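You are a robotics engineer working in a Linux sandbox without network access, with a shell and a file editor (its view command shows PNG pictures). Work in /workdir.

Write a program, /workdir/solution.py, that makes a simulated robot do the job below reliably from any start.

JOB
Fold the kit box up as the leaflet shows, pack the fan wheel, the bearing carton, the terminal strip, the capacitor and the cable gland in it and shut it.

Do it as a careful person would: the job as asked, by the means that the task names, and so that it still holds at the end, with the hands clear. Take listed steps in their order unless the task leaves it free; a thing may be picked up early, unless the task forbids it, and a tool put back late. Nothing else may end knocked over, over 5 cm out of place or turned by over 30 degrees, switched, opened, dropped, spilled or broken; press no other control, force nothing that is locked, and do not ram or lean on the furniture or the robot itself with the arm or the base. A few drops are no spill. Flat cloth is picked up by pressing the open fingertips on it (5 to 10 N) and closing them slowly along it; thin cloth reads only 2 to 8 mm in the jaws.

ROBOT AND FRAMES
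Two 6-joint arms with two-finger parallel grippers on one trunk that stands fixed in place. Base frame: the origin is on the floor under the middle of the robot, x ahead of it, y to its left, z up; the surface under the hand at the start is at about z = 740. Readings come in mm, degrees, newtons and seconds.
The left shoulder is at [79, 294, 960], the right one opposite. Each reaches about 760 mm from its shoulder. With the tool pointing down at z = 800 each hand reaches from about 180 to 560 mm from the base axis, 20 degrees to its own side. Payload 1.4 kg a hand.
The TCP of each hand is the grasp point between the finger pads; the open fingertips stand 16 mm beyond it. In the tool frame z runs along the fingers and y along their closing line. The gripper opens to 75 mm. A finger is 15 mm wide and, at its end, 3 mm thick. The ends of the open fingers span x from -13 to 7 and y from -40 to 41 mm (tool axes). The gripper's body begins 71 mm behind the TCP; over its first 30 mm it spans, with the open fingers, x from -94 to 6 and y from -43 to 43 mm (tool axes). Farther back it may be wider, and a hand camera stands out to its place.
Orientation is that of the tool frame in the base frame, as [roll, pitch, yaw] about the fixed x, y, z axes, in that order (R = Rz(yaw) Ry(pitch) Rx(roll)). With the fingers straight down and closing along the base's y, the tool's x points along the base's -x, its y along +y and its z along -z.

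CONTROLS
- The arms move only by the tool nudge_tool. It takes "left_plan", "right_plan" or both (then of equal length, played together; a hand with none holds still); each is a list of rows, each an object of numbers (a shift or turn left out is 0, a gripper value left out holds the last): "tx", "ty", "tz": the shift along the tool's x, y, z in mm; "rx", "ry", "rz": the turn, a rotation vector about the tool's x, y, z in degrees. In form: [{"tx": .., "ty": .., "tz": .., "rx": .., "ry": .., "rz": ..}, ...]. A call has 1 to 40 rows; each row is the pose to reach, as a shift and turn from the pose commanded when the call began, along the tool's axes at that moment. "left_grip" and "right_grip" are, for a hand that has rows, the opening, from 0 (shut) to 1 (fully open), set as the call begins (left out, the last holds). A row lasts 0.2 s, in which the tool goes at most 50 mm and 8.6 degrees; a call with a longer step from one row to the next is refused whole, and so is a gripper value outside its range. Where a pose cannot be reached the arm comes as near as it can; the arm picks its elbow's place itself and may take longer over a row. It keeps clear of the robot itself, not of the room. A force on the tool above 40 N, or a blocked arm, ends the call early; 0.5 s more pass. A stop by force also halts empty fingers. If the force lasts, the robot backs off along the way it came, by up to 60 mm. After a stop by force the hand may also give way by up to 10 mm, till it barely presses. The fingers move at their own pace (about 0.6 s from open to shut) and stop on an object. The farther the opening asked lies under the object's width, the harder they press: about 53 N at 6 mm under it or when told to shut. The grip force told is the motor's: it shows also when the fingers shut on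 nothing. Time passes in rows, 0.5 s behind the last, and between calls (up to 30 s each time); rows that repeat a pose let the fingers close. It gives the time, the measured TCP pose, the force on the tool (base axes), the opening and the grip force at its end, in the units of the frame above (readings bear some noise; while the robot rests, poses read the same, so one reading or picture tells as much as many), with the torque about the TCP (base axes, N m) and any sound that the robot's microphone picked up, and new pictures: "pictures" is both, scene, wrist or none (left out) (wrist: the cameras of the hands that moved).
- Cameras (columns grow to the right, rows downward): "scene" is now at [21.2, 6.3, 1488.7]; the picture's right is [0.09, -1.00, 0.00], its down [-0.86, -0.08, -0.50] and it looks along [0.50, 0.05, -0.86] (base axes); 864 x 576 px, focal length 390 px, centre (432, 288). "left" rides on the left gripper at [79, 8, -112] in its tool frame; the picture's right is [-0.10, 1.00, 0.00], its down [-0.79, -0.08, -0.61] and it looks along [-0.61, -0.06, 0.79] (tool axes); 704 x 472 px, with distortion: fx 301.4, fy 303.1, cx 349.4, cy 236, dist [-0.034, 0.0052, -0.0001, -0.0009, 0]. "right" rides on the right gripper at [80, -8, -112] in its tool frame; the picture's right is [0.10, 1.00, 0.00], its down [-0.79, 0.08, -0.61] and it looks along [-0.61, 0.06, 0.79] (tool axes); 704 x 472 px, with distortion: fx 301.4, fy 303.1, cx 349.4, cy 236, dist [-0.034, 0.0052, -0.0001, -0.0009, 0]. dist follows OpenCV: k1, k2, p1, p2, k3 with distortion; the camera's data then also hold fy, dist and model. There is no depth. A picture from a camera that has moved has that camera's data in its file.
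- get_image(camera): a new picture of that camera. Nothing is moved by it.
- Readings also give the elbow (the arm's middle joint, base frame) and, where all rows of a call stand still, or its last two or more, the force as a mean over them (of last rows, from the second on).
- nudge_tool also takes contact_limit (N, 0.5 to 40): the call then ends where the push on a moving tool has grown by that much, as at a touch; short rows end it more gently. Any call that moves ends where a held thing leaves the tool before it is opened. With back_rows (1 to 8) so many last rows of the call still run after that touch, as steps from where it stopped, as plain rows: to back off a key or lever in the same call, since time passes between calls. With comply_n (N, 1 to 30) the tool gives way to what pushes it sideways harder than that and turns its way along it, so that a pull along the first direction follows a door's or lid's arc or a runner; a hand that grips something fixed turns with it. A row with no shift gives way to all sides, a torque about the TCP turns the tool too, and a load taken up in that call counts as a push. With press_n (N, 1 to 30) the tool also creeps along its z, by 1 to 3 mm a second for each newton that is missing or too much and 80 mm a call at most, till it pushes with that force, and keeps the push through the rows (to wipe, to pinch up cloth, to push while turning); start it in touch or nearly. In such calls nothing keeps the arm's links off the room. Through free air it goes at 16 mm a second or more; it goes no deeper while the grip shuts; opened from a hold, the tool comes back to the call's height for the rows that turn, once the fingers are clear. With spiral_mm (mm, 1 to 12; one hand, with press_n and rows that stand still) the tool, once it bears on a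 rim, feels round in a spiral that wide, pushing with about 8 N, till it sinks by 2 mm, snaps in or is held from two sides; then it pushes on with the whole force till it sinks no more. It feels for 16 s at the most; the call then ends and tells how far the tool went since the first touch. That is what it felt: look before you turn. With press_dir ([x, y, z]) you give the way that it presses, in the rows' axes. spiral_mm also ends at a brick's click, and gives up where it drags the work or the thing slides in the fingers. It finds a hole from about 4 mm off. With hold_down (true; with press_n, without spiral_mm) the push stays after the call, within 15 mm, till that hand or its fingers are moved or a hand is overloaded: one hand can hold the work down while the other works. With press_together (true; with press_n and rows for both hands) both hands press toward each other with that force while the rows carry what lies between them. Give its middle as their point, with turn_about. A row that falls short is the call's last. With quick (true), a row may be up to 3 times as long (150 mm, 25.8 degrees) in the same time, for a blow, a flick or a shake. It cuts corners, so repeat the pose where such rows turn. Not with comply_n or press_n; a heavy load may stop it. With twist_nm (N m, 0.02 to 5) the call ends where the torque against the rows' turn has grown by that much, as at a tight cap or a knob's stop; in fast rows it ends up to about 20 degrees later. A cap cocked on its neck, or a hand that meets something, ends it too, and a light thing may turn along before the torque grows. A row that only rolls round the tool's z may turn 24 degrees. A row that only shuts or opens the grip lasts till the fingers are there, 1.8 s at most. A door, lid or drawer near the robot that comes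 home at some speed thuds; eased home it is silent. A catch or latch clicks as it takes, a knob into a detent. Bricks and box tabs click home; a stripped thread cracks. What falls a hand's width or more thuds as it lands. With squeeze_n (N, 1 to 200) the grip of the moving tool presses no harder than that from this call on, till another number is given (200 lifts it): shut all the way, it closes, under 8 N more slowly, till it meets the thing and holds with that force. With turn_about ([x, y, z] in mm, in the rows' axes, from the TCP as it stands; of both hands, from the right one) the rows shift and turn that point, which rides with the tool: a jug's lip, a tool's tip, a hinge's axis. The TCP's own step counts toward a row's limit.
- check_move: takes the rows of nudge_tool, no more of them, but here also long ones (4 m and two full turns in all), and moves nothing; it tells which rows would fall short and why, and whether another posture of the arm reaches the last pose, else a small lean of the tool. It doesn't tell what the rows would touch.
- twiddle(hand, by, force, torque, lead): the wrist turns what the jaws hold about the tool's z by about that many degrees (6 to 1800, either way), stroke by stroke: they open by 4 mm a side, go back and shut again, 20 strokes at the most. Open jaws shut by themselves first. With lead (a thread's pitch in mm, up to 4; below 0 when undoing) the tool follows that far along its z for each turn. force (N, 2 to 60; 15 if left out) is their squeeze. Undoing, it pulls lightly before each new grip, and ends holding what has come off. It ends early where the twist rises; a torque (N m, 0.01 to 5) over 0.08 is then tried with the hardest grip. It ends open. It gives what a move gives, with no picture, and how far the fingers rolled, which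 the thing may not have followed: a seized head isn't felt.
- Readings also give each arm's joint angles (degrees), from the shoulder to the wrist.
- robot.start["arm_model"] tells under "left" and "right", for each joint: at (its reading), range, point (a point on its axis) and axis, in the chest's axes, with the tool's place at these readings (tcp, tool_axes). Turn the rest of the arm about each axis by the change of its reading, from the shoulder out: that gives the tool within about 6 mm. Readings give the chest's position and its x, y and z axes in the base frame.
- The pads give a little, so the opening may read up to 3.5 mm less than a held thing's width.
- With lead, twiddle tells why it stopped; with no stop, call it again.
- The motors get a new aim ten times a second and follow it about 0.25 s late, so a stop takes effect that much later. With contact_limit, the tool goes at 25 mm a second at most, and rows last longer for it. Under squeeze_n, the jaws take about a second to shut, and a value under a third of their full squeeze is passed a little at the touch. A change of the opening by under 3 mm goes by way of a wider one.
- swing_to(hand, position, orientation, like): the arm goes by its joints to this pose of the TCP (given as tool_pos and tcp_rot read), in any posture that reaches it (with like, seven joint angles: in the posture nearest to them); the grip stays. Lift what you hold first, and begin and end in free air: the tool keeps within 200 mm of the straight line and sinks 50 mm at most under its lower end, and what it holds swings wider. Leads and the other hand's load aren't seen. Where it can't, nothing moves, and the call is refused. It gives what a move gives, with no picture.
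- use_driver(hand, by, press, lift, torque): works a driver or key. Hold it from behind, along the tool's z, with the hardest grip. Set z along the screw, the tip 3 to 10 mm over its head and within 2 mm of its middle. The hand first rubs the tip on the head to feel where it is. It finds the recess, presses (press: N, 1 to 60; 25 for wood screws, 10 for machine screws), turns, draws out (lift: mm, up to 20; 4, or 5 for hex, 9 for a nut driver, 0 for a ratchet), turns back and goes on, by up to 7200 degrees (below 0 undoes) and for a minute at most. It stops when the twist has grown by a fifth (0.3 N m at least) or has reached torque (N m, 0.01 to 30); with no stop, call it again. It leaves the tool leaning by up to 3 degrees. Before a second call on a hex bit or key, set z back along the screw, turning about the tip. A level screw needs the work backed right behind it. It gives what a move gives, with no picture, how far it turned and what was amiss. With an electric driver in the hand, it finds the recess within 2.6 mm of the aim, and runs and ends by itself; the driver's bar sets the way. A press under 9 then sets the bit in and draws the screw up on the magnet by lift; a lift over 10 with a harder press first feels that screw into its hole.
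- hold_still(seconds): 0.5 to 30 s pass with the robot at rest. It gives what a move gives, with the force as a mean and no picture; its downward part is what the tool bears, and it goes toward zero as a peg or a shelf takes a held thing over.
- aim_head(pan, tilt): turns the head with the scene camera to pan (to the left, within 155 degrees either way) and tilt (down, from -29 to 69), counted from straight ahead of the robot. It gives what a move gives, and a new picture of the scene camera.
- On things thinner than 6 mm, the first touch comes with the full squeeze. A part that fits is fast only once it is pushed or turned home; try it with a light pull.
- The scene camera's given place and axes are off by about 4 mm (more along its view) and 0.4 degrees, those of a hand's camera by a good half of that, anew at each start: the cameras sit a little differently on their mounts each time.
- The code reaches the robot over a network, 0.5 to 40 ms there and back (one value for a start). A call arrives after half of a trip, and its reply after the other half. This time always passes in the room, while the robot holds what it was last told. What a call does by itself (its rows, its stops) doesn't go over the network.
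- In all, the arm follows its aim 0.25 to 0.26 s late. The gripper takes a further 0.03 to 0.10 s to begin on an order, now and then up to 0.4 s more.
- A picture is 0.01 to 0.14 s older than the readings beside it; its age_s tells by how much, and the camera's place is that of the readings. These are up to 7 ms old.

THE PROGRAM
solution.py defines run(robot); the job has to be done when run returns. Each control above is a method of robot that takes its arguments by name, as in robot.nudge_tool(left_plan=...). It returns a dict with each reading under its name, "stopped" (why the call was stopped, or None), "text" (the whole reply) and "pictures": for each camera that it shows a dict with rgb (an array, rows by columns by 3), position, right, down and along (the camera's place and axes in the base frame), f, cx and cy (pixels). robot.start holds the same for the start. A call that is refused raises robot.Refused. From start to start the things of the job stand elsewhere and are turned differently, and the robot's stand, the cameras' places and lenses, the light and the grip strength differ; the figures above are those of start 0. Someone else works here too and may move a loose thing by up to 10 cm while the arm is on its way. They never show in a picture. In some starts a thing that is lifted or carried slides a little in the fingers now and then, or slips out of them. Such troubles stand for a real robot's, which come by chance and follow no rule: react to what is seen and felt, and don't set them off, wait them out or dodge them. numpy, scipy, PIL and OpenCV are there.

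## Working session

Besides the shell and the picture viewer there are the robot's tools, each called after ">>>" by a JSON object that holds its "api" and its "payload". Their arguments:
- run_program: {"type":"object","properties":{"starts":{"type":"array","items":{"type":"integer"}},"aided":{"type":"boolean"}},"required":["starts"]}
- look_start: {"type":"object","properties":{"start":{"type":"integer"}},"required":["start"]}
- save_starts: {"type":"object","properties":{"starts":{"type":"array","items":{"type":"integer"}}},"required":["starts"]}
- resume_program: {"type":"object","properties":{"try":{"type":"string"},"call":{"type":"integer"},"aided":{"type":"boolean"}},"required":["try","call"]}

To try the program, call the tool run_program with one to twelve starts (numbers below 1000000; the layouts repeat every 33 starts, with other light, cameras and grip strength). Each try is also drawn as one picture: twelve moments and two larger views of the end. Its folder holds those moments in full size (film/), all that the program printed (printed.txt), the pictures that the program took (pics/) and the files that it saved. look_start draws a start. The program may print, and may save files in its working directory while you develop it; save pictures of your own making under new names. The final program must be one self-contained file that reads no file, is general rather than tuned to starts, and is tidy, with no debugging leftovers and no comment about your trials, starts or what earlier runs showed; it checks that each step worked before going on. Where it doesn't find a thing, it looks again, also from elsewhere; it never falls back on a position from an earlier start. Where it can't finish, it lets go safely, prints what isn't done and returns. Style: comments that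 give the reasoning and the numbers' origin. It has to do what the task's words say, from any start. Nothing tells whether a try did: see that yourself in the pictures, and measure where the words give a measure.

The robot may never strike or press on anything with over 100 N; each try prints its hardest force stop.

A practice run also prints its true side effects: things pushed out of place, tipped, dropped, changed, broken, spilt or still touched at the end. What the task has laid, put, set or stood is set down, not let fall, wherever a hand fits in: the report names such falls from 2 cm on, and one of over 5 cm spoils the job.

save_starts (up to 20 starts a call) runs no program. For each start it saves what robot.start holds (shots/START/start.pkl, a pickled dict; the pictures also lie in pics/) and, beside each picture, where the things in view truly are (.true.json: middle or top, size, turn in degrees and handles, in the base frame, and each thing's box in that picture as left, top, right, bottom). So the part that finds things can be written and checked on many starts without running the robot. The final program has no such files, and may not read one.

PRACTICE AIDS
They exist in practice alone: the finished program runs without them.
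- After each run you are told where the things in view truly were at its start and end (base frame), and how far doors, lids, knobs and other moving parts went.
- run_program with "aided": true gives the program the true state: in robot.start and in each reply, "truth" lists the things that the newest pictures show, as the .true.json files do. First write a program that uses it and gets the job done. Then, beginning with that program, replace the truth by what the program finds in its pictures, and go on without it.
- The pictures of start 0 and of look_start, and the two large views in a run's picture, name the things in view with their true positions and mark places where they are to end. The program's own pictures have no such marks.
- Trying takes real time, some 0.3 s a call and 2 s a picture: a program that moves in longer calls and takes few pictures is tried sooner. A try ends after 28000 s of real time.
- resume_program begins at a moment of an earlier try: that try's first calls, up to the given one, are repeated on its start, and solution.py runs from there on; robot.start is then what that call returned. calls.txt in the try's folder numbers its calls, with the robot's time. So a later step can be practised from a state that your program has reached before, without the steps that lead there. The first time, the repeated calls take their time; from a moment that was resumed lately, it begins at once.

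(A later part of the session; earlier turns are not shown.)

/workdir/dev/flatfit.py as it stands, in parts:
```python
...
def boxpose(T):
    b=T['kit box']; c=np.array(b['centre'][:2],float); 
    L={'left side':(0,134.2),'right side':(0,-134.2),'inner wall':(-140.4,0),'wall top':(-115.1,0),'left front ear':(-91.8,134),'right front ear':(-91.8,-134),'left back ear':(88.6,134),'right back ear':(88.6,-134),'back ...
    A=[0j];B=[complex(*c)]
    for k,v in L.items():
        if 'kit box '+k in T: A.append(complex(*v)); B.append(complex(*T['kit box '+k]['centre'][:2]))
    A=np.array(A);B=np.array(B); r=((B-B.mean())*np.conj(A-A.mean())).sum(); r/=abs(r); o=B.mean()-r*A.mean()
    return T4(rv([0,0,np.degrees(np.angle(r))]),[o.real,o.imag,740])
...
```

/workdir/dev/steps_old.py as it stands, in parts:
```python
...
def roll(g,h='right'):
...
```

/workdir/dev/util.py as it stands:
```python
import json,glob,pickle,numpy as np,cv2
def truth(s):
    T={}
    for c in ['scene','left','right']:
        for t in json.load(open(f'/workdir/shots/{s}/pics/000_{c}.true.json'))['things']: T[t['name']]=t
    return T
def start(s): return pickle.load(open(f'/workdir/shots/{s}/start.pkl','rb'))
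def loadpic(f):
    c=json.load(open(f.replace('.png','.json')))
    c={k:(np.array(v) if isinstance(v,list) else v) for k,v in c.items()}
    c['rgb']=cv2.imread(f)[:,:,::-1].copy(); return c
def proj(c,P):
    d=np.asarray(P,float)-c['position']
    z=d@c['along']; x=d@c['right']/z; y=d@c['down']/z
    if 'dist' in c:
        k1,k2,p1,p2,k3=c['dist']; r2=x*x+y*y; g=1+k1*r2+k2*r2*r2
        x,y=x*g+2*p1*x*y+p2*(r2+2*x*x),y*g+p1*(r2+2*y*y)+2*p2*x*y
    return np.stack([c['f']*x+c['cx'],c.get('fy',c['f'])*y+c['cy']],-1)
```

View /workdir/pics/a.png

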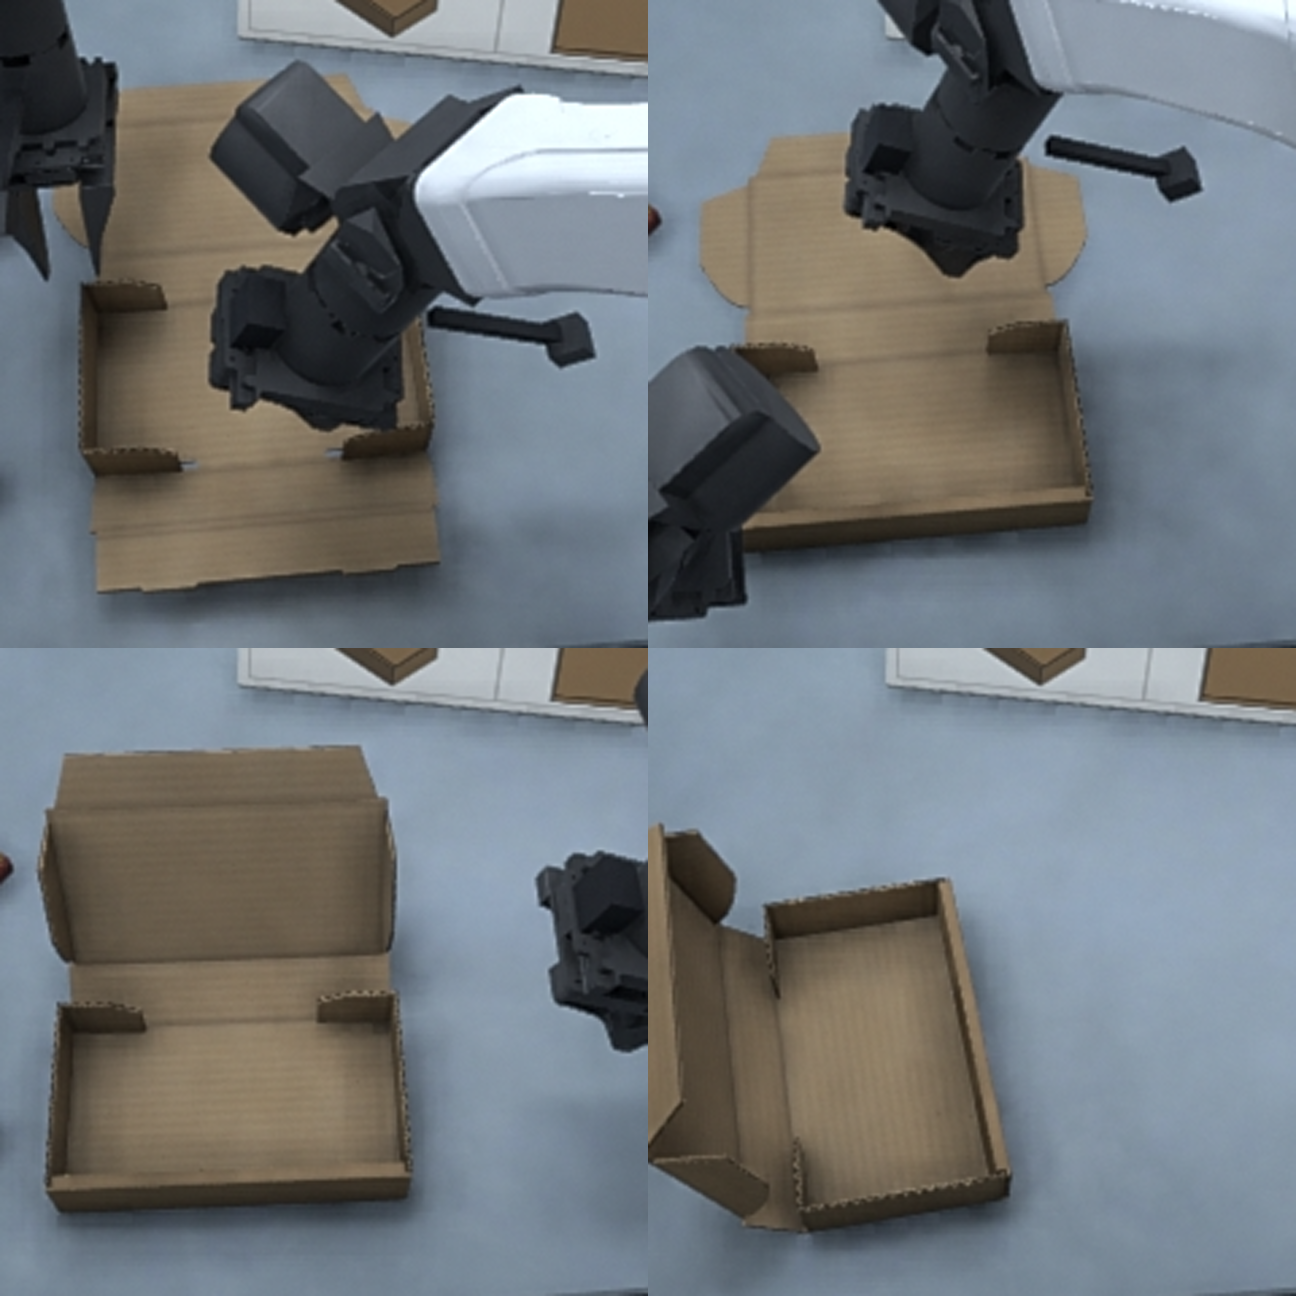

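```bash
mkdir -p /workdir/src; cd /workdir/src; cat > a_geom.py <<'E'
"""Fold the kit box as the leaflet shows, pack the five parts and shut the lid.

Units are mm, degrees and newtons.  The box frame has its origin on the table under the middle of
the box's floor; u points to the lid, v to the left of that, z up.
"""
import cv2
import numpy as np
from scipy.ndimage import map_coordinates
from scipy.optimize import least_squares
from scipy.spatial.transform import Rotation

TABLE_Z = 740.0
HANDS = ("left", "right")
SIDE = {"left": 1, "right": -1}
OTHER = {"left": "right", "right": "left"}
U, V, UP = np.eye(3)


class Trouble(Exception):
    """A step did not work, and trying it again did not help."""


# ---------------------------------------------------------------------------------- geometry

def sin(angle):
    return np.sin(np.radians(angle))


def cos(angle):
    return np.cos(np.radians(angle))


def bearing(x, y):
    return np.degrees(np.arctan2(y, x))


def wrap(angle):
    return (angle + 180) % 360 - 180


def unit(vector):
    return np.asarray(vector, float) / (np.linalg.norm(vector) + 1e-9)


def rotation(vector):
    """Matrix of a rotation vector in degrees."""
    return cv2.Rodrigues(np.radians(np.asarray(vector, float)))[0]


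def turn_of(matrix):
    """Rotation vector in degrees of a matrix or a pose."""
    return np.degrees(Rotation.from_matrix(matrix[:3, :3]).as_rotvec())


def pose(matrix=np.eye(3), place=(0, 0, 0)):
    result = np.eye(4)
    result[:3, :3], result[:3, 3] = matrix, place
    return result


def small_pose(six):
    """Pose from a shift and a rotation vector."""
    return pose(rotation(six[3:]), six[:3])


def six_of(frame):
    return np.r_[frame[:3, 3], turn_of(frame)]


def inverse(frame):
    return pose(frame[:3, :3].T, -frame[:3, :3].T @ frame[:3, 3])


def apply(frame, points):
    return np.asarray(points, float) @ frame[:3, :3].T + frame[:3, 3]


def about(point, vector):
    """Rotation about an axis through a point."""
    matrix = rotation(vector)
    return pose(matrix, point - matrix @ np.asarray(point, float))


def shifted(frame, shift):
    return pose(frame[:3, :3], frame[:3, 3] + shift)


def between(start, end, share):
    turn = rotation(share * turn_of(inverse(start) @ end))
    return pose(start[:3, :3] @ turn, start[:3, 3] + share * (end - start)[:3, 3])


def on_table(x, y, heading):
    return pose(rotation(heading * UP), [x, y, TABLE_Z])


E
cat > b_box.py <<'E'
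# ---------------------------------------------------------------------------------- the box

CARD = 3.0                                  # the card's thickness; the creases lie halfway up
BACK, SIDEWAYS = 66.5, 111.5                # the creases round the floor, in u and v
WALL, LID = 45.2, 122.9                     # from crease to crease


class Panel:
    """One stiff piece of the flat blank: its crease, its cut edges and the piece it hangs on."""

    def __init__(self, parent, crease, cuts, corners=()):
        self.parent = parent
        points = np.array([*crease, *corners, *(p for line in cuts for p in line)], float)
        self.outline = cv2.convexHull(points.astype("float32"))[:, 0].astype(float)
        middle = self.outline.mean(0)
        self.normals = np.array([self.outward(a, b, middle)[:2] for a, b in
                                 zip(self.outline, np.roll(self.outline, -1, 0))])
        self.reach = (self.normals * self.outline).sum(1)
        self.pivot = np.r_[points[0], CARD / 2]
        self.axis = np.cross(UP, self.outward(points[0], points[1], middle))
        # Marks to look for, 5 mm apart: place, direction out of the panel, cut edge or crease.
        self.marks = []
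        for line in cuts + [crease] * (parent is not None):
            for a, b in zip(np.array(line, float), np.array(line[1:], float)):
                count = int(np.linalg.norm(b - a) / 5)
                for share in (np.arange(count) + 0.5) / max(count, 1):
                    self.marks.append([*(a + share * (b - a)), CARD / 2,
                                       *self.outward(a, b, middle), line is not crease])

    @staticmethod
    def outward(a, b, middle):
        normal = unit([b[1] - a[1], a[0] - b[0], 0])
        return normal * np.sign(normal[:2] @ (a - middle))


def blank_panels():
    """The blank as measured in pictures of it lying flat, parents first."""
    def across(u, v):
        return [(u, -v), (u, v)]

    def ends(*line):
        return [list(line), [(u, -v) for u, v in line]]

    tabbed = [(-118.5, 107.5), (-162, 107.5), (-162, 79), (-165.5, 77), (-165.5, 47), (-162, 45),
              (-162, 0)]
    panels = {
        "floor": Panel(None, across(BACK, SIDEWAYS), [], across(-BACK, SIDEWAYS)),
        "front wall": Panel("floor", across(-BACK, 111.5), ends((-BACK, 111.5), (-111.6, 111.5))),
        "wall top": Panel("front wall", across(-111.6, 108), [], across(-118.5, 108)),
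        "inner wall": Panel("wall top", across(-118.5, 107.5), ends(*tabbed)),
        "back wall": Panel("floor", across(BACK, 111.5), ends((BACK, 111.5), (111.7, 111.5))),
        "lid": Panel("back wall", across(111.7, 107), [], across(234.6, 107)),
        "flap": Panel("lid", across(234.6, 102), ends((234.6, 102), (271, 90), (271, 0))),
    }
    for hand, s in SIDE.items():
        side = hand + " side"
        panels[side] = Panel("floor", [(-63.2, s * SIDEWAYS), (63.2, s * SIDEWAYS)],
                             [[(-63.2, s * 156.5), (63.2, s * 156.5)]])
        for name, root, corner, end in ((" front ear", -63.2, -104, -123.5),
                                        (" back ear", 63.2, 97, 115)):
            cut = [(root, s * 115), (end, s * 115), (end, s * 145), (corner, s * 155),
                   (root, s * 155)]
            panels[hand + name] = Panel(side, [cut[0], cut[-1]], [cut])
        cut = [(u, s * v) for u, v in ((117, 107), (121, 120), (135, 133), (157, 145), (214, 145),
                                       (226, 107))]
        panels[hand + " wing"] = Panel("lid", [cut[0], cut[-1]], [cut])
    return panels


PANELS = blank_panels()
CREASES = list(PANELS)[1:]
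MARKS = np.array([mark for panel in PANELS.values() for mark in panel.marks])
OWNER = np.array([i for i, panel in enumerate(PANELS.values()) for _ in panel.marks])


class Box:
    """Where the box stands (x, y, heading of u) and how far each crease is folded."""

    KEYS = ["x", "y", "heading"] + CREASES

    def __init__(self, values=None):
        self.values = {**dict.fromkeys(self.KEYS, 0.0), **(values or {})}

    def __getitem__(self, key):
        return self.values[key]

    def but(self, changes):
        return Box({**self.values, **changes})

    def at(self, x, y, heading):
        return self.but({"x": x, "y": y, "heading": heading})

    @property
    def frame(self):
        return on_table(self["x"], self["y"], self["heading"])

    def panel_frames(self):
        """For each panel, what takes it from the flat blank to its place in the base frame."""
        frames = {"floor": self.frame}
        for name in CREASES:
            panel = PANELS[name]
            frames[name] = frames[panel.parent] @ about(panel.pivot, panel.axis * self[name])
        return np.array(list(frames.values()))

    def outlines(self):
        return [apply(frame, np.c_[panel.outline, np.full(len(panel.outline), CARD / 2)])
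                for frame, panel in zip(self.panel_frames(), PANELS.values())]


E
cat > c_view.py <<'E'
# ---------------------------------------------------------------------------------- pictures

MAP_CELL = 2.0                              # mm to a cell of the table's map
MAP_X, MAP_Y = np.meshgrid(np.arange(60, 900, MAP_CELL), np.arange(-700, 700, MAP_CELL),
                           indexing="ij")
MAP_ORIGIN = np.array([MAP_X[0, 0], MAP_Y[0, 0]])


def camera_pose(picture):
    axes = np.c_[picture["right"], picture["down"], picture["along"]]
    return pose(Rotation.from_matrix(axes).as_matrix(), picture["position"])


def cell_of(xy):
    return (np.asarray(xy)[..., :2] - MAP_ORIGIN) / MAP_CELL


def paint(polygons, shape=MAP_X.shape):
    """Mask of polygons whose corners are given as (row, column)."""
    mask = np.zeros(shape, "uint8")
    for polygon in polygons:
        hull = cv2.convexHull(np.round(polygon[:, ::-1] * 16).astype("int32"))
        cv2.fillConvexPoly(mask, hull, 1, shift=4)
    return mask


def grown(mask, cells):
    size = 2 * int(abs(cells)) + 1
    disc = cv2.getStructuringElement(cv2.MORPH_ELLIPSE, (size, size))
    return (cv2.dilate if cells > 0 else cv2.erode)(mask.astype("uint8"), disc) > 0


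class View:
    """A picture with the pose of its camera.

    Colours are kept as logarithms and counted from the table's own colour, which takes out the
    camera's brightness and cast: `light` is the brightness, `warm` is red over blue (about 0.7
    on card, in light or shade).
    """

    def __init__(self, picture, camera):
        self.picture, self.camera = picture, camera
        smooth = cv2.GaussianBlur(picture["rgb"].astype("float32"), (0, 0), 0.6)
        colour = np.log(smooth + 6)
        self.colour = colour - self.table_colour(colour)
        self.light = self.colour.mean(2)
        self.warm = self.colour[..., 0] - self.colour[..., 2]
        self.black = grown(grown((self.light < -0.55) & (self.warm < 0.35), -1), 2)

    def table_colour(self, colour):
        """The commonest colour on the work area among those that are neither dark nor brown."""
        seen = self.mapped(colour)[(abs(MAP_X - 480) < 230) & (abs(MAP_Y) < 500)][::7]
        seen = seen[np.isfinite(seen[:, 0])]
        if len(seen) < 200:
            seen = colour[::5, ::5].reshape(-1, 3)
        seen = seen[seen.mean(1) > np.percentile(seen.mean(1), 75) - 0.5]
        warm = seen[:, 0] - seen[:, 2]
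        return np.median(seen[warm < np.percentile(warm, 10) + 0.2], 0)

    def project(self, points, camera=None):
        """Pixels (column, row) of points of the base frame."""
        local = apply(inverse(self.camera if camera is None else camera), points)
        x, y = np.moveaxis(local[..., :2] / np.maximum(local[..., 2:], 1e-3), -1, 0)
        if "dist" in self.picture:
            k1, k2, p1, p2, _ = self.picture["dist"]
            r2 = np.minimum(x * x + y * y, 4)
            radial = 1 + k1 * r2 + k2 * r2 * r2
            x, y = (x * radial + 2 * p1 * x * y + p2 * (r2 + 2 * x * x),
                    y * radial + p1 * (r2 + 2 * y * y) + 2 * p2 * x * y)
        lens = self.picture
        return np.stack([lens["f"] * x + lens["cx"] - 0.5,
                         lens.get("fy", lens["f"]) * y + lens["cy"] - 0.5], -1)

    def mapped(self, image):
        """An image laid on the table's map; NaN where the camera does not see the table."""
        points = np.stack([MAP_X, MAP_Y, np.full(MAP_X.shape, TABLE_Z)], -1)
        pixels = np.clip(self.project(points), -99, 9999).astype("float32")
        return cv2.remap(image.astype("float32"), pixels, None, cv2.INTER_LINEAR,
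                         borderValue=(np.nan,) * 4)

    def shadow(self, points):
        """The map's cells that points in the air hide from the camera."""
        eye = self.camera[:3, 3]
        return cell_of(eye + (points - eye) * (eye[2] - TABLE_Z) / (eye[2] - points[:, 2:]))

    def sample(self, image, pixels, outside=np.nan):
        return map_coordinates(image, [pixels[..., 1], pixels[..., 0]], order=1, cval=outside)


def hit_distances(frames, eye, targets):
    """Share of the way from the eye to each target at which each panel is met (inf: missed)."""
    shares = np.full((len(frames), len(targets)), np.inf)
    for i, (frame, panel) in enumerate(zip(frames, PANELS.values())):
        start, rays = apply(inverse(frame), eye), (targets - eye) @ frame[:3, :3]
        share = (CARD / 2 - start[2]) / (rays[:, 2] + 1e-9)
        points = start[:2] + share[:, None] * rays[:, :2]
        inside = (points @ panel.normals.T <= panel.reach).all(1) & (share > 0)
        shares[i, inside] = share[inside]
    return shares


class Edges:
    """The marks of a box that a camera should see, and the step of colour expected at each."""

    def __init__(self, box, view):
        self.view = view
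        frames, eye = box.panel_frames(), view.camera[:3, 3]
        faces = frames[:, :3, 2] * np.sign(((eye - frames[:, :3, 3] - CARD / 2 * frames[:, :3, 2])
                                            * frames[:, :3, 2]).sum(1))[:, None]
        turns, cut = frames[OWNER, :3, :3], MARKS[:, 6] > 0
        points = np.einsum("nij,nj->ni", turns, MARKS[:, :3]) + frames[OWNER, :3, 3]
        outward = np.einsum("nij,nj->ni", turns, MARKS[:, 3:6])
        along = np.cross(outward, turns[:, :, 2])
        across = np.cross(along, points - eye)
        across *= (np.sign((across * outward).sum(1)) / np.linalg.norm(across, axis=1))[:, None]
        # A cut edge shows the face that lies farther out, a crease the face towards the camera.
        face = np.sign((np.where(cut[:, None], across, faces[OWNER]) * turns[:, :, 2]).sum(1))
        blockers = hit_distances(frames, eye, points)
        beyond = hit_distances(frames, eye, points + 4 * across)
        blockers[OWNER, np.arange(len(OWNER))] = beyond[OWNER, np.arange(len(OWNER))] = np.inf
        distance = np.linalg.norm(points - eye, axis=1)
        # Light comes mainly from above: an upright face is about 0.6 as bright as a flat one.
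        shade = np.log(0.6 + 0.4 * np.maximum(faces[:, 2], -0.5))
        free = np.isinf(beyond.min(0))
        step = np.where(free, 0.6, shade[OWNER] - shade[beyond.argmin(0)])
        points = points + turns[:, :, 2] * (face * CARD / 2)[:, None]
        pixels = view.project(points)
        height, width = view.light.shape
        keep = ((blockers.min(0) > 1 - 2 / distance) & (abs(step) > 0.15)
                & (abs(pixels - [width / 2, height / 2]) < [width / 2 - 4, height / 2 - 4]).all(1))
        tangent = (view.project(points + along) - pixels)[keep]
        self.normal = tangent[:, ::-1] * [1, -1] / np.linalg.norm(tangent, axis=1)[:, None]
        self.normal *= np.sign((self.normal * (view.project(points + across)
                                               - pixels)[keep]).sum(1))[:, None]
        self.flat = (MARKS[:, :3] + UP * (face * CARD / 2)[:, None])[keep]
        self.owner, self.pixels = OWNER[keep], pixels[keep]
        self.free, self.step = free[keep], step[keep]

    def points(self, box):
        frames = box.panel_frames()[self.owner]
        return np.einsum("nij,nj->ni", frames[:, :3, :3], self.flat) + frames[:, :3, 3]

    def response(self, reach):
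        """Seen step over expected step, every half pixel across each mark; NaN where hidden."""
        offsets = np.arange(-reach - 1.5, reach + 1.6, 0.5)
        line = self.pixels[:, None] + offsets[:, None] * self.normal[:, None]
        profile = np.where(self.free[:, None], self.view.sample(self.view.warm, line),
                           self.view.sample(self.view.light, line))
        profile[self.view.sample(self.view.black, line, True)] = np.nan
        return offsets[3:-3], (profile[:, :-6] - profile[:, 6:]) / self.step[:, None]

    def agreement(self):
        """For each mark: 1 where the edge is there, 0 where it is not, NaN where hidden."""
        return np.clip(self.response(0.5)[1].max(1) / 0.7, 0, 1)

    def score(self):
        return np.nansum(abs(self.step) * (self.agreement() - 0.5))

    def targets(self, reach):
        """The pixel of the best edge near each mark, and a weight for it."""
        offsets, response = self.response(reach)
        response = np.nan_to_num(response)
        best = (response * (1 - 0.4 * (offsets / reach) ** 2))[:, 1:-1].argmax(1) + 1
        before, peak, after = (response[np.arange(len(best)), best + i] for i in (-1, 0, 1))
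        fine = np.clip(0.25 * (before - after) / np.minimum(before - 2 * peak + after, -1e-6), -1, 1)
        weight = (peak > 0.35) * np.where(self.free, 1.0, 0.4)
        return self.pixels + (offsets[best] + fine)[:, None] * self.normal, weight


def settle(misses, spread, weight, tolerance):
    """Robust least squares; returns the parameters and their information matrix."""
    values, prior = np.zeros(len(spread)), np.diag(1 / np.square(spread))
    start = misses(values)
    slopes = np.array([(misses(0.01 * step) - start) / 0.01 for step in np.eye(len(spread))]).T
    for _ in range(6):
        trust = weight / (1 + ((start + slopes @ values) / tolerance) ** 2)
        information = slopes.T @ (slopes * trust[:, None])
        values = -np.linalg.solve(information + prior, slopes.T @ (trust * start))
    return values, information


def refine_box(box, view, keys, reaches=(6, 4, 3, 2)):
    """Moves the named values of the box till its edges lie on those of the picture."""
    for reach in reaches:
        edges = Edges(box, view)
        targets, weight = edges.targets(reach)

        def changed(values, box=box):
            return box.but({key: box[key] + value for key, value in zip(keys, values)})

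        def misses(values):
            return ((view.project(edges.points(changed(values))) - targets) * edges.normal).sum(1)

        box = changed(settle(misses, np.full(len(keys), 4.0), weight, reach / 4)[0])
    return box


def refine_camera(box, view, reaches):
    """Moves the view's camera till the known box fits; returns the fit's information matrix."""
    for reach in reaches:
        edges = Edges(box, view)
        (targets, weight), points = edges.targets(reach), edges.points(box)

        def misses(values):
            pixels = view.project(points, view.camera @ small_pose(values))
            return ((pixels - targets) * edges.normal).sum(1)

        values, information = settle(misses, [10, 10, 10, 3, 3, 3], weight, reach / 5)
        view.camera = view.camera @ small_pose(values)
    return information


def match_outline(box, view, turns):
    """Finds the place and heading at which the box's outline best covers the card in view."""
    card = np.nan_to_num(view.mapped(np.where(view.black, 0, np.clip(view.warm / 0.3 - 1, -1, 1))))
    card = cv2.resize(card, None, fx=0.5, fy=0.5, interpolation=cv2.INTER_AREA)
    margin, best = 80, (-np.inf, box)               # 80 double cells hold the whole blank
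    card = np.pad(card, margin)
    for turn in turns:
        turned = box.but({"heading": box["heading"] + turn})
        middle = cell_of([box["x"], box["y"]])
        mask = paint([(view.shadow(outline) - middle) / 2 + margin for outline in turned.outlines()],
                     (2 * margin + 1,) * 2)
        fit = cv2.matchTemplate(card, (mask - 0.5 * (grown(mask, 3) - mask)).astype("float32"),
                                cv2.TM_CCORR)
        if fit.max() > best[0]:
            x, y = MAP_ORIGIN + MAP_CELL * (2 * np.array(np.unravel_index(fit.argmax(), fit.shape))
                                            + 0.5)
            best = fit.max(), turned.but({"x": x, "y": y})
    return best[1]


def scan_creases(box, view, ranges):
    """Tries all combinations of the given angles and keeps the one that fits best."""
    grid = np.stack(np.meshgrid(*ranges.values()), -1).reshape(-1, len(ranges))
    return max([box] + [box.but(dict(zip(ranges, angles))) for angles in grid],
               key=lambda guess: Edges(guess, view).score())


E
cat > /workdir/dev/mk.sh <<'E'
#!/bin/sh
cat /workdir/src/[a-z]_*.py > /workdir/dev/kit.py
E
chmod +x /workdir/dev/mk.sh; /workdir/dev/mk.sh; cd /workdir; cat > dev/vt.py <<'E'
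import sys,time,pickle,glob; sys.path.insert(0,'/workdir/dev')
from kit import *
import util
np.set_printoptions(precision=1,suppress=True,linewidth=200)
def draw(box,view,k=3,crop=None):
    e=Edges(box,view); a=e.agreement(); im=view.picture['rgb'][:,:,::-1]
    c=e.pixels.mean(0) if len(e.pixels) else np.array([400,280]); w=crop or 220; x0,y0=np.clip(np.round(c-w/2).astype(int),0,[im.shape[1]-w,im.shape[0]-w])
    im=cv2.resize(im[y0:y0+w,x0:x0+w].copy(),None,fx=k,fy=k,interpolation=cv2.INTER_CUBIC)
    for p,g in zip(e.pixels,a): cv2.circle(im,tuple(np.round((p-[x0,y0]+.5)*k-.5).astype(int)),1,(255,0,0) if np.isnan(g) else (0,255,0) if g>.5 else (0,0,255),-1)
    return im
def mont(ims,C=3,f='/workdir/pics/a.png'):
    ims=list(ims)
    while len(ims)%C and len(ims)>C: ims.append(ims[0]*0)
    cv2.imwrite(f,np.vstack([np.hstack(ims[i:i+C]) for i in range(0,len(ims),C)]))
def true_flat(s):
    from flatfit import boxpose
    B=boxpose(util.truth(s)); return Box().at(B[0,3],B[1,3],bearing(B[0,0],B[1,0]))
E
cat > /tmp/v1.py <<'E'
exec(open('/workdir/dev/vt.py').read())
ims=[]
for s in range(33):
    p=util.start(s)['pictures']['scene']; t=time.time(); v=View(p,camera_pose(p))
    b=match_outline(Box().at(420,0,0),v,range(0,360,5)); b0=b; b=refine_box(b,v,['x','y','heading']); T=true_flat(s); a=Edges(b,v).agreement()
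    card=np.median(v.sample(v.warm,v.project(apply(b.frame,np.random.uniform(-60,60,(200,3))*[1,1,0]))))
    print(s,np.array([wrap(b[k]-T[k]) for k in ('x','y','heading')]),np.array([wrap(b0[k]-b[k]) for k in ('x','y','heading')]),'agree %.2f hid %.2f card %.2f t %.1f'%(np.nanmean(a),np.isnan(a).mean(),card,time.time()-t))
    if s in (7,13,19,29,24,11): ims.append(draw(b,v,2,250))
mont(ims)
E
python3 /tmp/v1.py
```

```text
0 [ 3.6 -2.  -0.2] [-0.7  1.6 -0.1] agree 0.87 hid 0.20 card 0.50 t 0.5
1 [14.1 -5.9 -0.3] [ 0.5 -2.9  2. ] agree 0.88 hid 0.02 card 0.53 t 0.5
2 [ 6.4 10.4  0.2] [ 2.  -0.4 -2.3] agree 0.85 hid 0.18 card 0.53 t 0.4
3 [-4.4 -0.7 -0.4] [-0.4 -0.6 -0.6] agree 0.84 hid 0.14 card 0.51 t 0.5
4 [2.3 0.6 0.1] [0.7 0.3 0.3] agree 0.89 hid 0.21 card 0.54 t 0.4
5 [5.6 2.4 0.2] [-0.6  1.9 -0.1] agree 0.77 hid 0.35 card 0.49 t 0.4
6 [ 6.3 -1.3 -0.4] [ 2.5 -1.9 -0.4] agree 0.87 hid 0.28 card 0.52 t 0.4
7 [ 1.  -2.1  0.1] [-1.1  1.3 -1.1] agree 0.82 hid 0.07 card 0.51 t 0.4
8 [6.6 3.  0.1] [ 0.4 -1.8  0.8] agree 0.83 hid 0.14 card 0.50 t 0.4
9 [-5.5  0.6 -0.2] [0.9 0.3 1.6] agree 0.89 hid 0.20 card 0.53 t 0.4
10 [  6.7 -10.1  -0. ] [-0.7  0.5  1.7] agree 0.62 hid 0.28 card 0.53 t 0.4
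11 [-2.7 -5.3 -0. ] [ 0.3 -0.7  2. ] agree 0.90 hid 0.08 card 0.53 t 0.4
12 [ 1.6  3.3 -0. ] [2.3 0.9 2.2] agree 0.79 hid 0.42 card 0.49 t 0.4
13 [ 8.8 -3.7 -0.2] [-1.1 -0.4 -1.9] agree 0.90 hid 0.18 card 0.54 t 0.4
14 [-2.7 -1.5 -0.4] [ 1.7 -0.4  0.7] agree 0.87 hid 0.19 card 0.53 t 0.5
15 [-5.9 -3.7 -0.2] [-3.  -0.3  0.8] agree 0.70 hid 0.07 card 0.51 t 0.4
16 [ 3.3  6.9 -0.3] [ 1.   4.1 -1.5] agree 0.85 hid 0.02 card 0.54 t 0.4
17 [-1.2  6.1  0.3] [ 1.9  2.2 -2.1] agree 0.80 hid 0.02 card 0.50 t 0.4
18 [-2.1 -2.1 -0.4] [ 3.  -1.2  0.3] agree 0.90 hid 0.37 card 0.49 t 0.4
19 [ 6.2 -0.   0. ] [-0.9 -2.   1.4] agree 0.88 hid 0.08 card 0.53 t 0.4
20 [-6.3  0.9  0. ] [-1.1  2.1  2. ] agree 0.84 hid 0.34 card 0.50 t 0.4
21 [ 8.4  1.8 -0.2] [0.1 1.4 1.3] agree 0.84 hid 0.29 card 0.50 t 0.4
22 [-7.5  5.8  0.3] [-0.6  1.4 -0. ] agree 0.82 hid 0.05 card 0.50 t 0.4
23 [-8.5 -1.8 -0.6] [1.8 0.6 1.9] agree 0.77 hid 0.29 card 0.53 t 0.4
24 [-1.6  2.  -0. ] [2.6 0.  2.2] agree 0.89 hid 0.00 card 0.53 t 0.4
25 [-5.4 -7.6 -0.2] [ 0.5 -1.3 -2. ] agree 0.90 hid 0.25 card 0.53 t 0.4
26 [ 3.9 -3.5 -0.2] [-0.6 -1.3 -0.3] agree 0.91 hid 0.14 card 0.52 t 0.4
27 [ 2.2 -1.3  0. ] [-1.   0.4  0.3] agree 0.77 hid 0.11 card 0.51 t 0.4
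28 [ 7.4 -4.4 -0.2] [ 4.  -1.5  0.4] agree 0.86 hid 0.36 card 0.23 t 0.4
29 [ 4.8 10.1  0.3] [ 4.2 -1.1  2. ] agree 0.82 hid 0.02 card 0.49 t 0.4
30 [2.6 2.7 0. ] [-0.4  1.3 -0.2] agree 0.69 hid 0.18 card 0.51 t 0.4
31 [-1.2  1.7  0.1] [1.4 1.3 0.4] agree 0.86 hid 0.36 card 0.51 t 0.5
32 [-2.7  1.3 -0.1] [-0.3  0.2  1.5] agree 0.83 hid 0.12 card 0.50 t 0.4
```

```bash
cd /workdir; ls; ls dev src; wc -l src/*.py dev/*.py; cat dev/mk.sh
```

```text
dev
pics
runs
shots
solution.py
src
start0
dev:
__pycache__
blank_med.png
cal24.pkl
cal3.pkl
feas.py
fing.py
flatfit.py
geom.py
kin.py
kit.py
lg.py
lidk.py
mk.sh
mont.py
pin.py
rect.py
rig.py
s2.py
s3.py
s4.py
s5.py
steps.py
steps_f.py
steps_old.py
survey.py
top.py
util.py
v.py
vt.py

src:
a_geom.py
b_box.py
c_view.py
    96 src/a_geom.py
   109 src/b_box.py
   239 src/c_view.py
    24 dev/feas.py
    16 dev/fing.py
    74 dev/flatfit.py
    22 dev/geom.py
    34 dev/kin.py
   444 dev/kit.py
    14 dev/lg.py
    27 dev/lidk.py
     8 dev/mont.py
    99 dev/pin.py
    30 dev/rect.py
   120 dev/rig.py
   106 dev/s2.py
    26 dev/s3.py
    44 dev/s4.py
    93 dev/s5.py
    52 dev/steps.py
    52 dev/steps_f.py
    75 dev/steps_old.py
    13 dev/survey.py
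    18 dev/top.py
    18 dev/util.py
    19 dev/v.py
    17 dev/vt.py
  1889 total
#!/bin/sh
cat /workdir/src/[a-z]_*.py > /workdir/dev/kit.py
```

```bash
cd /workdir; cat src/a_geom.py src/b_box.py
```

```text
"""Fold the kit box as the leaflet shows, pack the five parts and shut the lid.

Units are mm, degrees and newtons.  The box frame has its origin on the table under the middle of
the box's floor; u points to the lid, v to the left of that, z up.
"""
import cv2
import numpy as np
from scipy.ndimage import map_coordinates
from scipy.optimize import least_squares
from scipy.spatial.transform import Rotation

TABLE_Z = 740.0
HANDS = ("left", "right")
SIDE = {"left": 1, "right": -1}
OTHER = {"left": "right", "right": "left"}
U, V, UP = np.eye(3)


class Trouble(Exception):
    """A step did not work, and trying it again did not help."""


# ---------------------------------------------------------------------------------- geometry

def sin(angle):
    return np.sin(np.radians(angle))


def cos(angle):
    return np.cos(np.radians(angle))


def bearing(x, y):
    return np.degrees(np.arctan2(y, x))


def wrap(angle):
    return (angle + 180) % 360 - 180


def unit(vector):
    return np.asarray(vector, float) / (np.linalg.norm(vector) + 1e-9)


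def rotation(vector):
    """Matrix of a rotation vector in degrees."""
    return cv2.Rodrigues(np.radians(np.asarray(vector, float)))[0]


def turn_of(matrix):
    """Rotation vector in degrees of a matrix or a pose."""
    return np.degrees(Rotation.from_matrix(matrix[:3, :3]).as_rotvec())


def pose(matrix=np.eye(3), place=(0, 0, 0)):
    result = np.eye(4)
    result[:3, :3], result[:3, 3] = matrix, place
    return result


def small_pose(six):
    """Pose from a shift and a rotation vector."""
    return pose(rotation(six[3:]), six[:3])


def six_of(frame):
    return np.r_[frame[:3, 3], turn_of(frame)]


def inverse(frame):
    return pose(frame[:3, :3].T, -frame[:3, :3].T @ frame[:3, 3])


def apply(frame, points):
    return np.asarray(points, float) @ frame[:3, :3].T + frame[:3, 3]


def about(point, vector):
    """Rotation about an axis through a point."""
    matrix = rotation(vector)
    return pose(matrix, point - matrix @ np.asarray(point, float))


def shifted(frame, shift):
    return pose(frame[:3, :3], frame[:3, 3] + shift)


def between(start, end, share):
    turn = rotation(share * turn_of(inverse(start) @ end))
    return pose(start[:3, :3] @ turn, start[:3, 3] + share * (end - start)[:3, 3])


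def on_table(x, y, heading):
    return pose(rotation(heading * UP), [x, y, TABLE_Z])


# ---------------------------------------------------------------------------------- the box

CARD = 3.0                                  # the card's thickness; the creases lie halfway up
BACK, SIDEWAYS = 66.5, 111.5                # the creases round the floor, in u and v
WALL, LID = 45.2, 122.9                     # from crease to crease


class Panel:
    """One stiff piece of the flat blank: its crease, its cut edges and the piece it hangs on."""

    def __init__(self, parent, crease, cuts, corners=()):
        self.parent = parent
        points = np.array([*crease, *corners, *(p for line in cuts for p in line)], float)
        self.outline = cv2.convexHull(points.astype("float32"))[:, 0].astype(float)
        middle = self.outline.mean(0)
        self.normals = np.array([self.outward(a, b, middle)[:2] for a, b in
                                 zip(self.outline, np.roll(self.outline, -1, 0))])
        self.reach = (self.normals * self.outline).sum(1)
        self.pivot = np.r_[points[0], CARD / 2]
        self.axis = np.cross(UP, self.outward(points[0], points[1], middle))
        # Marks to look for, 5 mm apart: place, direction out of the panel, cut edge or crease.
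        self.marks = []
        for line in cuts + [crease] * (parent is not None):
            for a, b in zip(np.array(line, float), np.array(line[1:], float)):
                count = int(np.linalg.norm(b - a) / 5)
                for share in (np.arange(count) + 0.5) / max(count, 1):
                    self.marks.append([*(a + share * (b - a)), CARD / 2,
                                       *self.outward(a, b, middle), line is not crease])

    @staticmethod
    def outward(a, b, middle):
        normal = unit([b[1] - a[1], a[0] - b[0], 0])
        return normal * np.sign(normal[:2] @ (a - middle))


def blank_panels():
    """The blank as measured in pictures of it lying flat, parents first."""
    def across(u, v):
        return [(u, -v), (u, v)]

    def ends(*line):
        return [list(line), [(u, -v) for u, v in line]]

    tabbed = [(-118.5, 107.5), (-162, 107.5), (-162, 79), (-165.5, 77), (-165.5, 47), (-162, 45),
              (-162, 0)]
    panels = {
        "floor": Panel(None, across(BACK, SIDEWAYS), [], across(-BACK, SIDEWAYS)),
        "front wall": Panel("floor", across(-BACK, 111.5), ends((-BACK, 111.5), (-111.6, 111.5))),
        "wall top": Panel("front wall", across(-111.6, 108), [], across(-118.5, 108)),
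        "inner wall": Panel("wall top", across(-118.5, 107.5), ends(*tabbed)),
        "back wall": Panel("floor", across(BACK, 111.5), ends((BACK, 111.5), (111.7, 111.5))),
        "lid": Panel("back wall", across(111.7, 107), [], across(234.6, 107)),
        "flap": Panel("lid", across(234.6, 102), ends((234.6, 102), (271, 90), (271, 0))),
    }
    for hand, s in SIDE.items():
        side = hand + " side"
        panels[side] = Panel("floor", [(-63.2, s * SIDEWAYS), (63.2, s * SIDEWAYS)],
                             [[(-63.2, s * 156.5), (63.2, s * 156.5)]])
        for name, root, corner, end in ((" front ear", -63.2, -104, -123.5),
                                        (" back ear", 63.2, 97, 115)):
            cut = [(root, s * 115), (end, s * 115), (end, s * 145), (corner, s * 155),
                   (root, s * 155)]
            panels[hand + name] = Panel(side, [cut[0], cut[-1]], [cut])
        cut = [(u, s * v) for u, v in ((117, 107), (121, 120), (135, 133), (157, 145), (214, 145),
                                       (226, 107))]
        panels[hand + " wing"] = Panel("lid", [cut[0], cut[-1]], [cut])
    return panels


PANELS = blank_panels()
CREASES = list(PANELS)[1:]
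MARKS = np.array([mark for panel in PANELS.values() for mark in panel.marks])
OWNER = np.array([i for i, panel in enumerate(PANELS.values()) for _ in panel.marks])


class Box:
    """Where the box stands (x, y, heading of u) and how far each crease is folded."""

    KEYS = ["x", "y", "heading"] + CREASES

    def __init__(self, values=None):
        self.values = {**dict.fromkeys(self.KEYS, 0.0), **(values or {})}

    def __getitem__(self, key):
        return self.values[key]

    def but(self, changes):
        return Box({**self.values, **changes})

    def at(self, x, y, heading):
        return self.but({"x": x, "y": y, "heading": heading})

    @property
    def frame(self):
        return on_table(self["x"], self["y"], self["heading"])

    def panel_frames(self):
        """For each panel, what takes it from the flat blank to its place in the base frame."""
        frames = {"floor": self.frame}
        for name in CREASES:
            panel = PANELS[name]
            frames[name] = frames[panel.parent] @ about(panel.pivot, panel.axis * self[name])
        return np.array(list(frames.values()))

    def outlines(self):
        return [apply(frame, np.c_[panel.outline, np.full(len(panel.outline), CARD / 2)])
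                for frame, panel in zip(self.panel_frames(), PANELS.values())]
```

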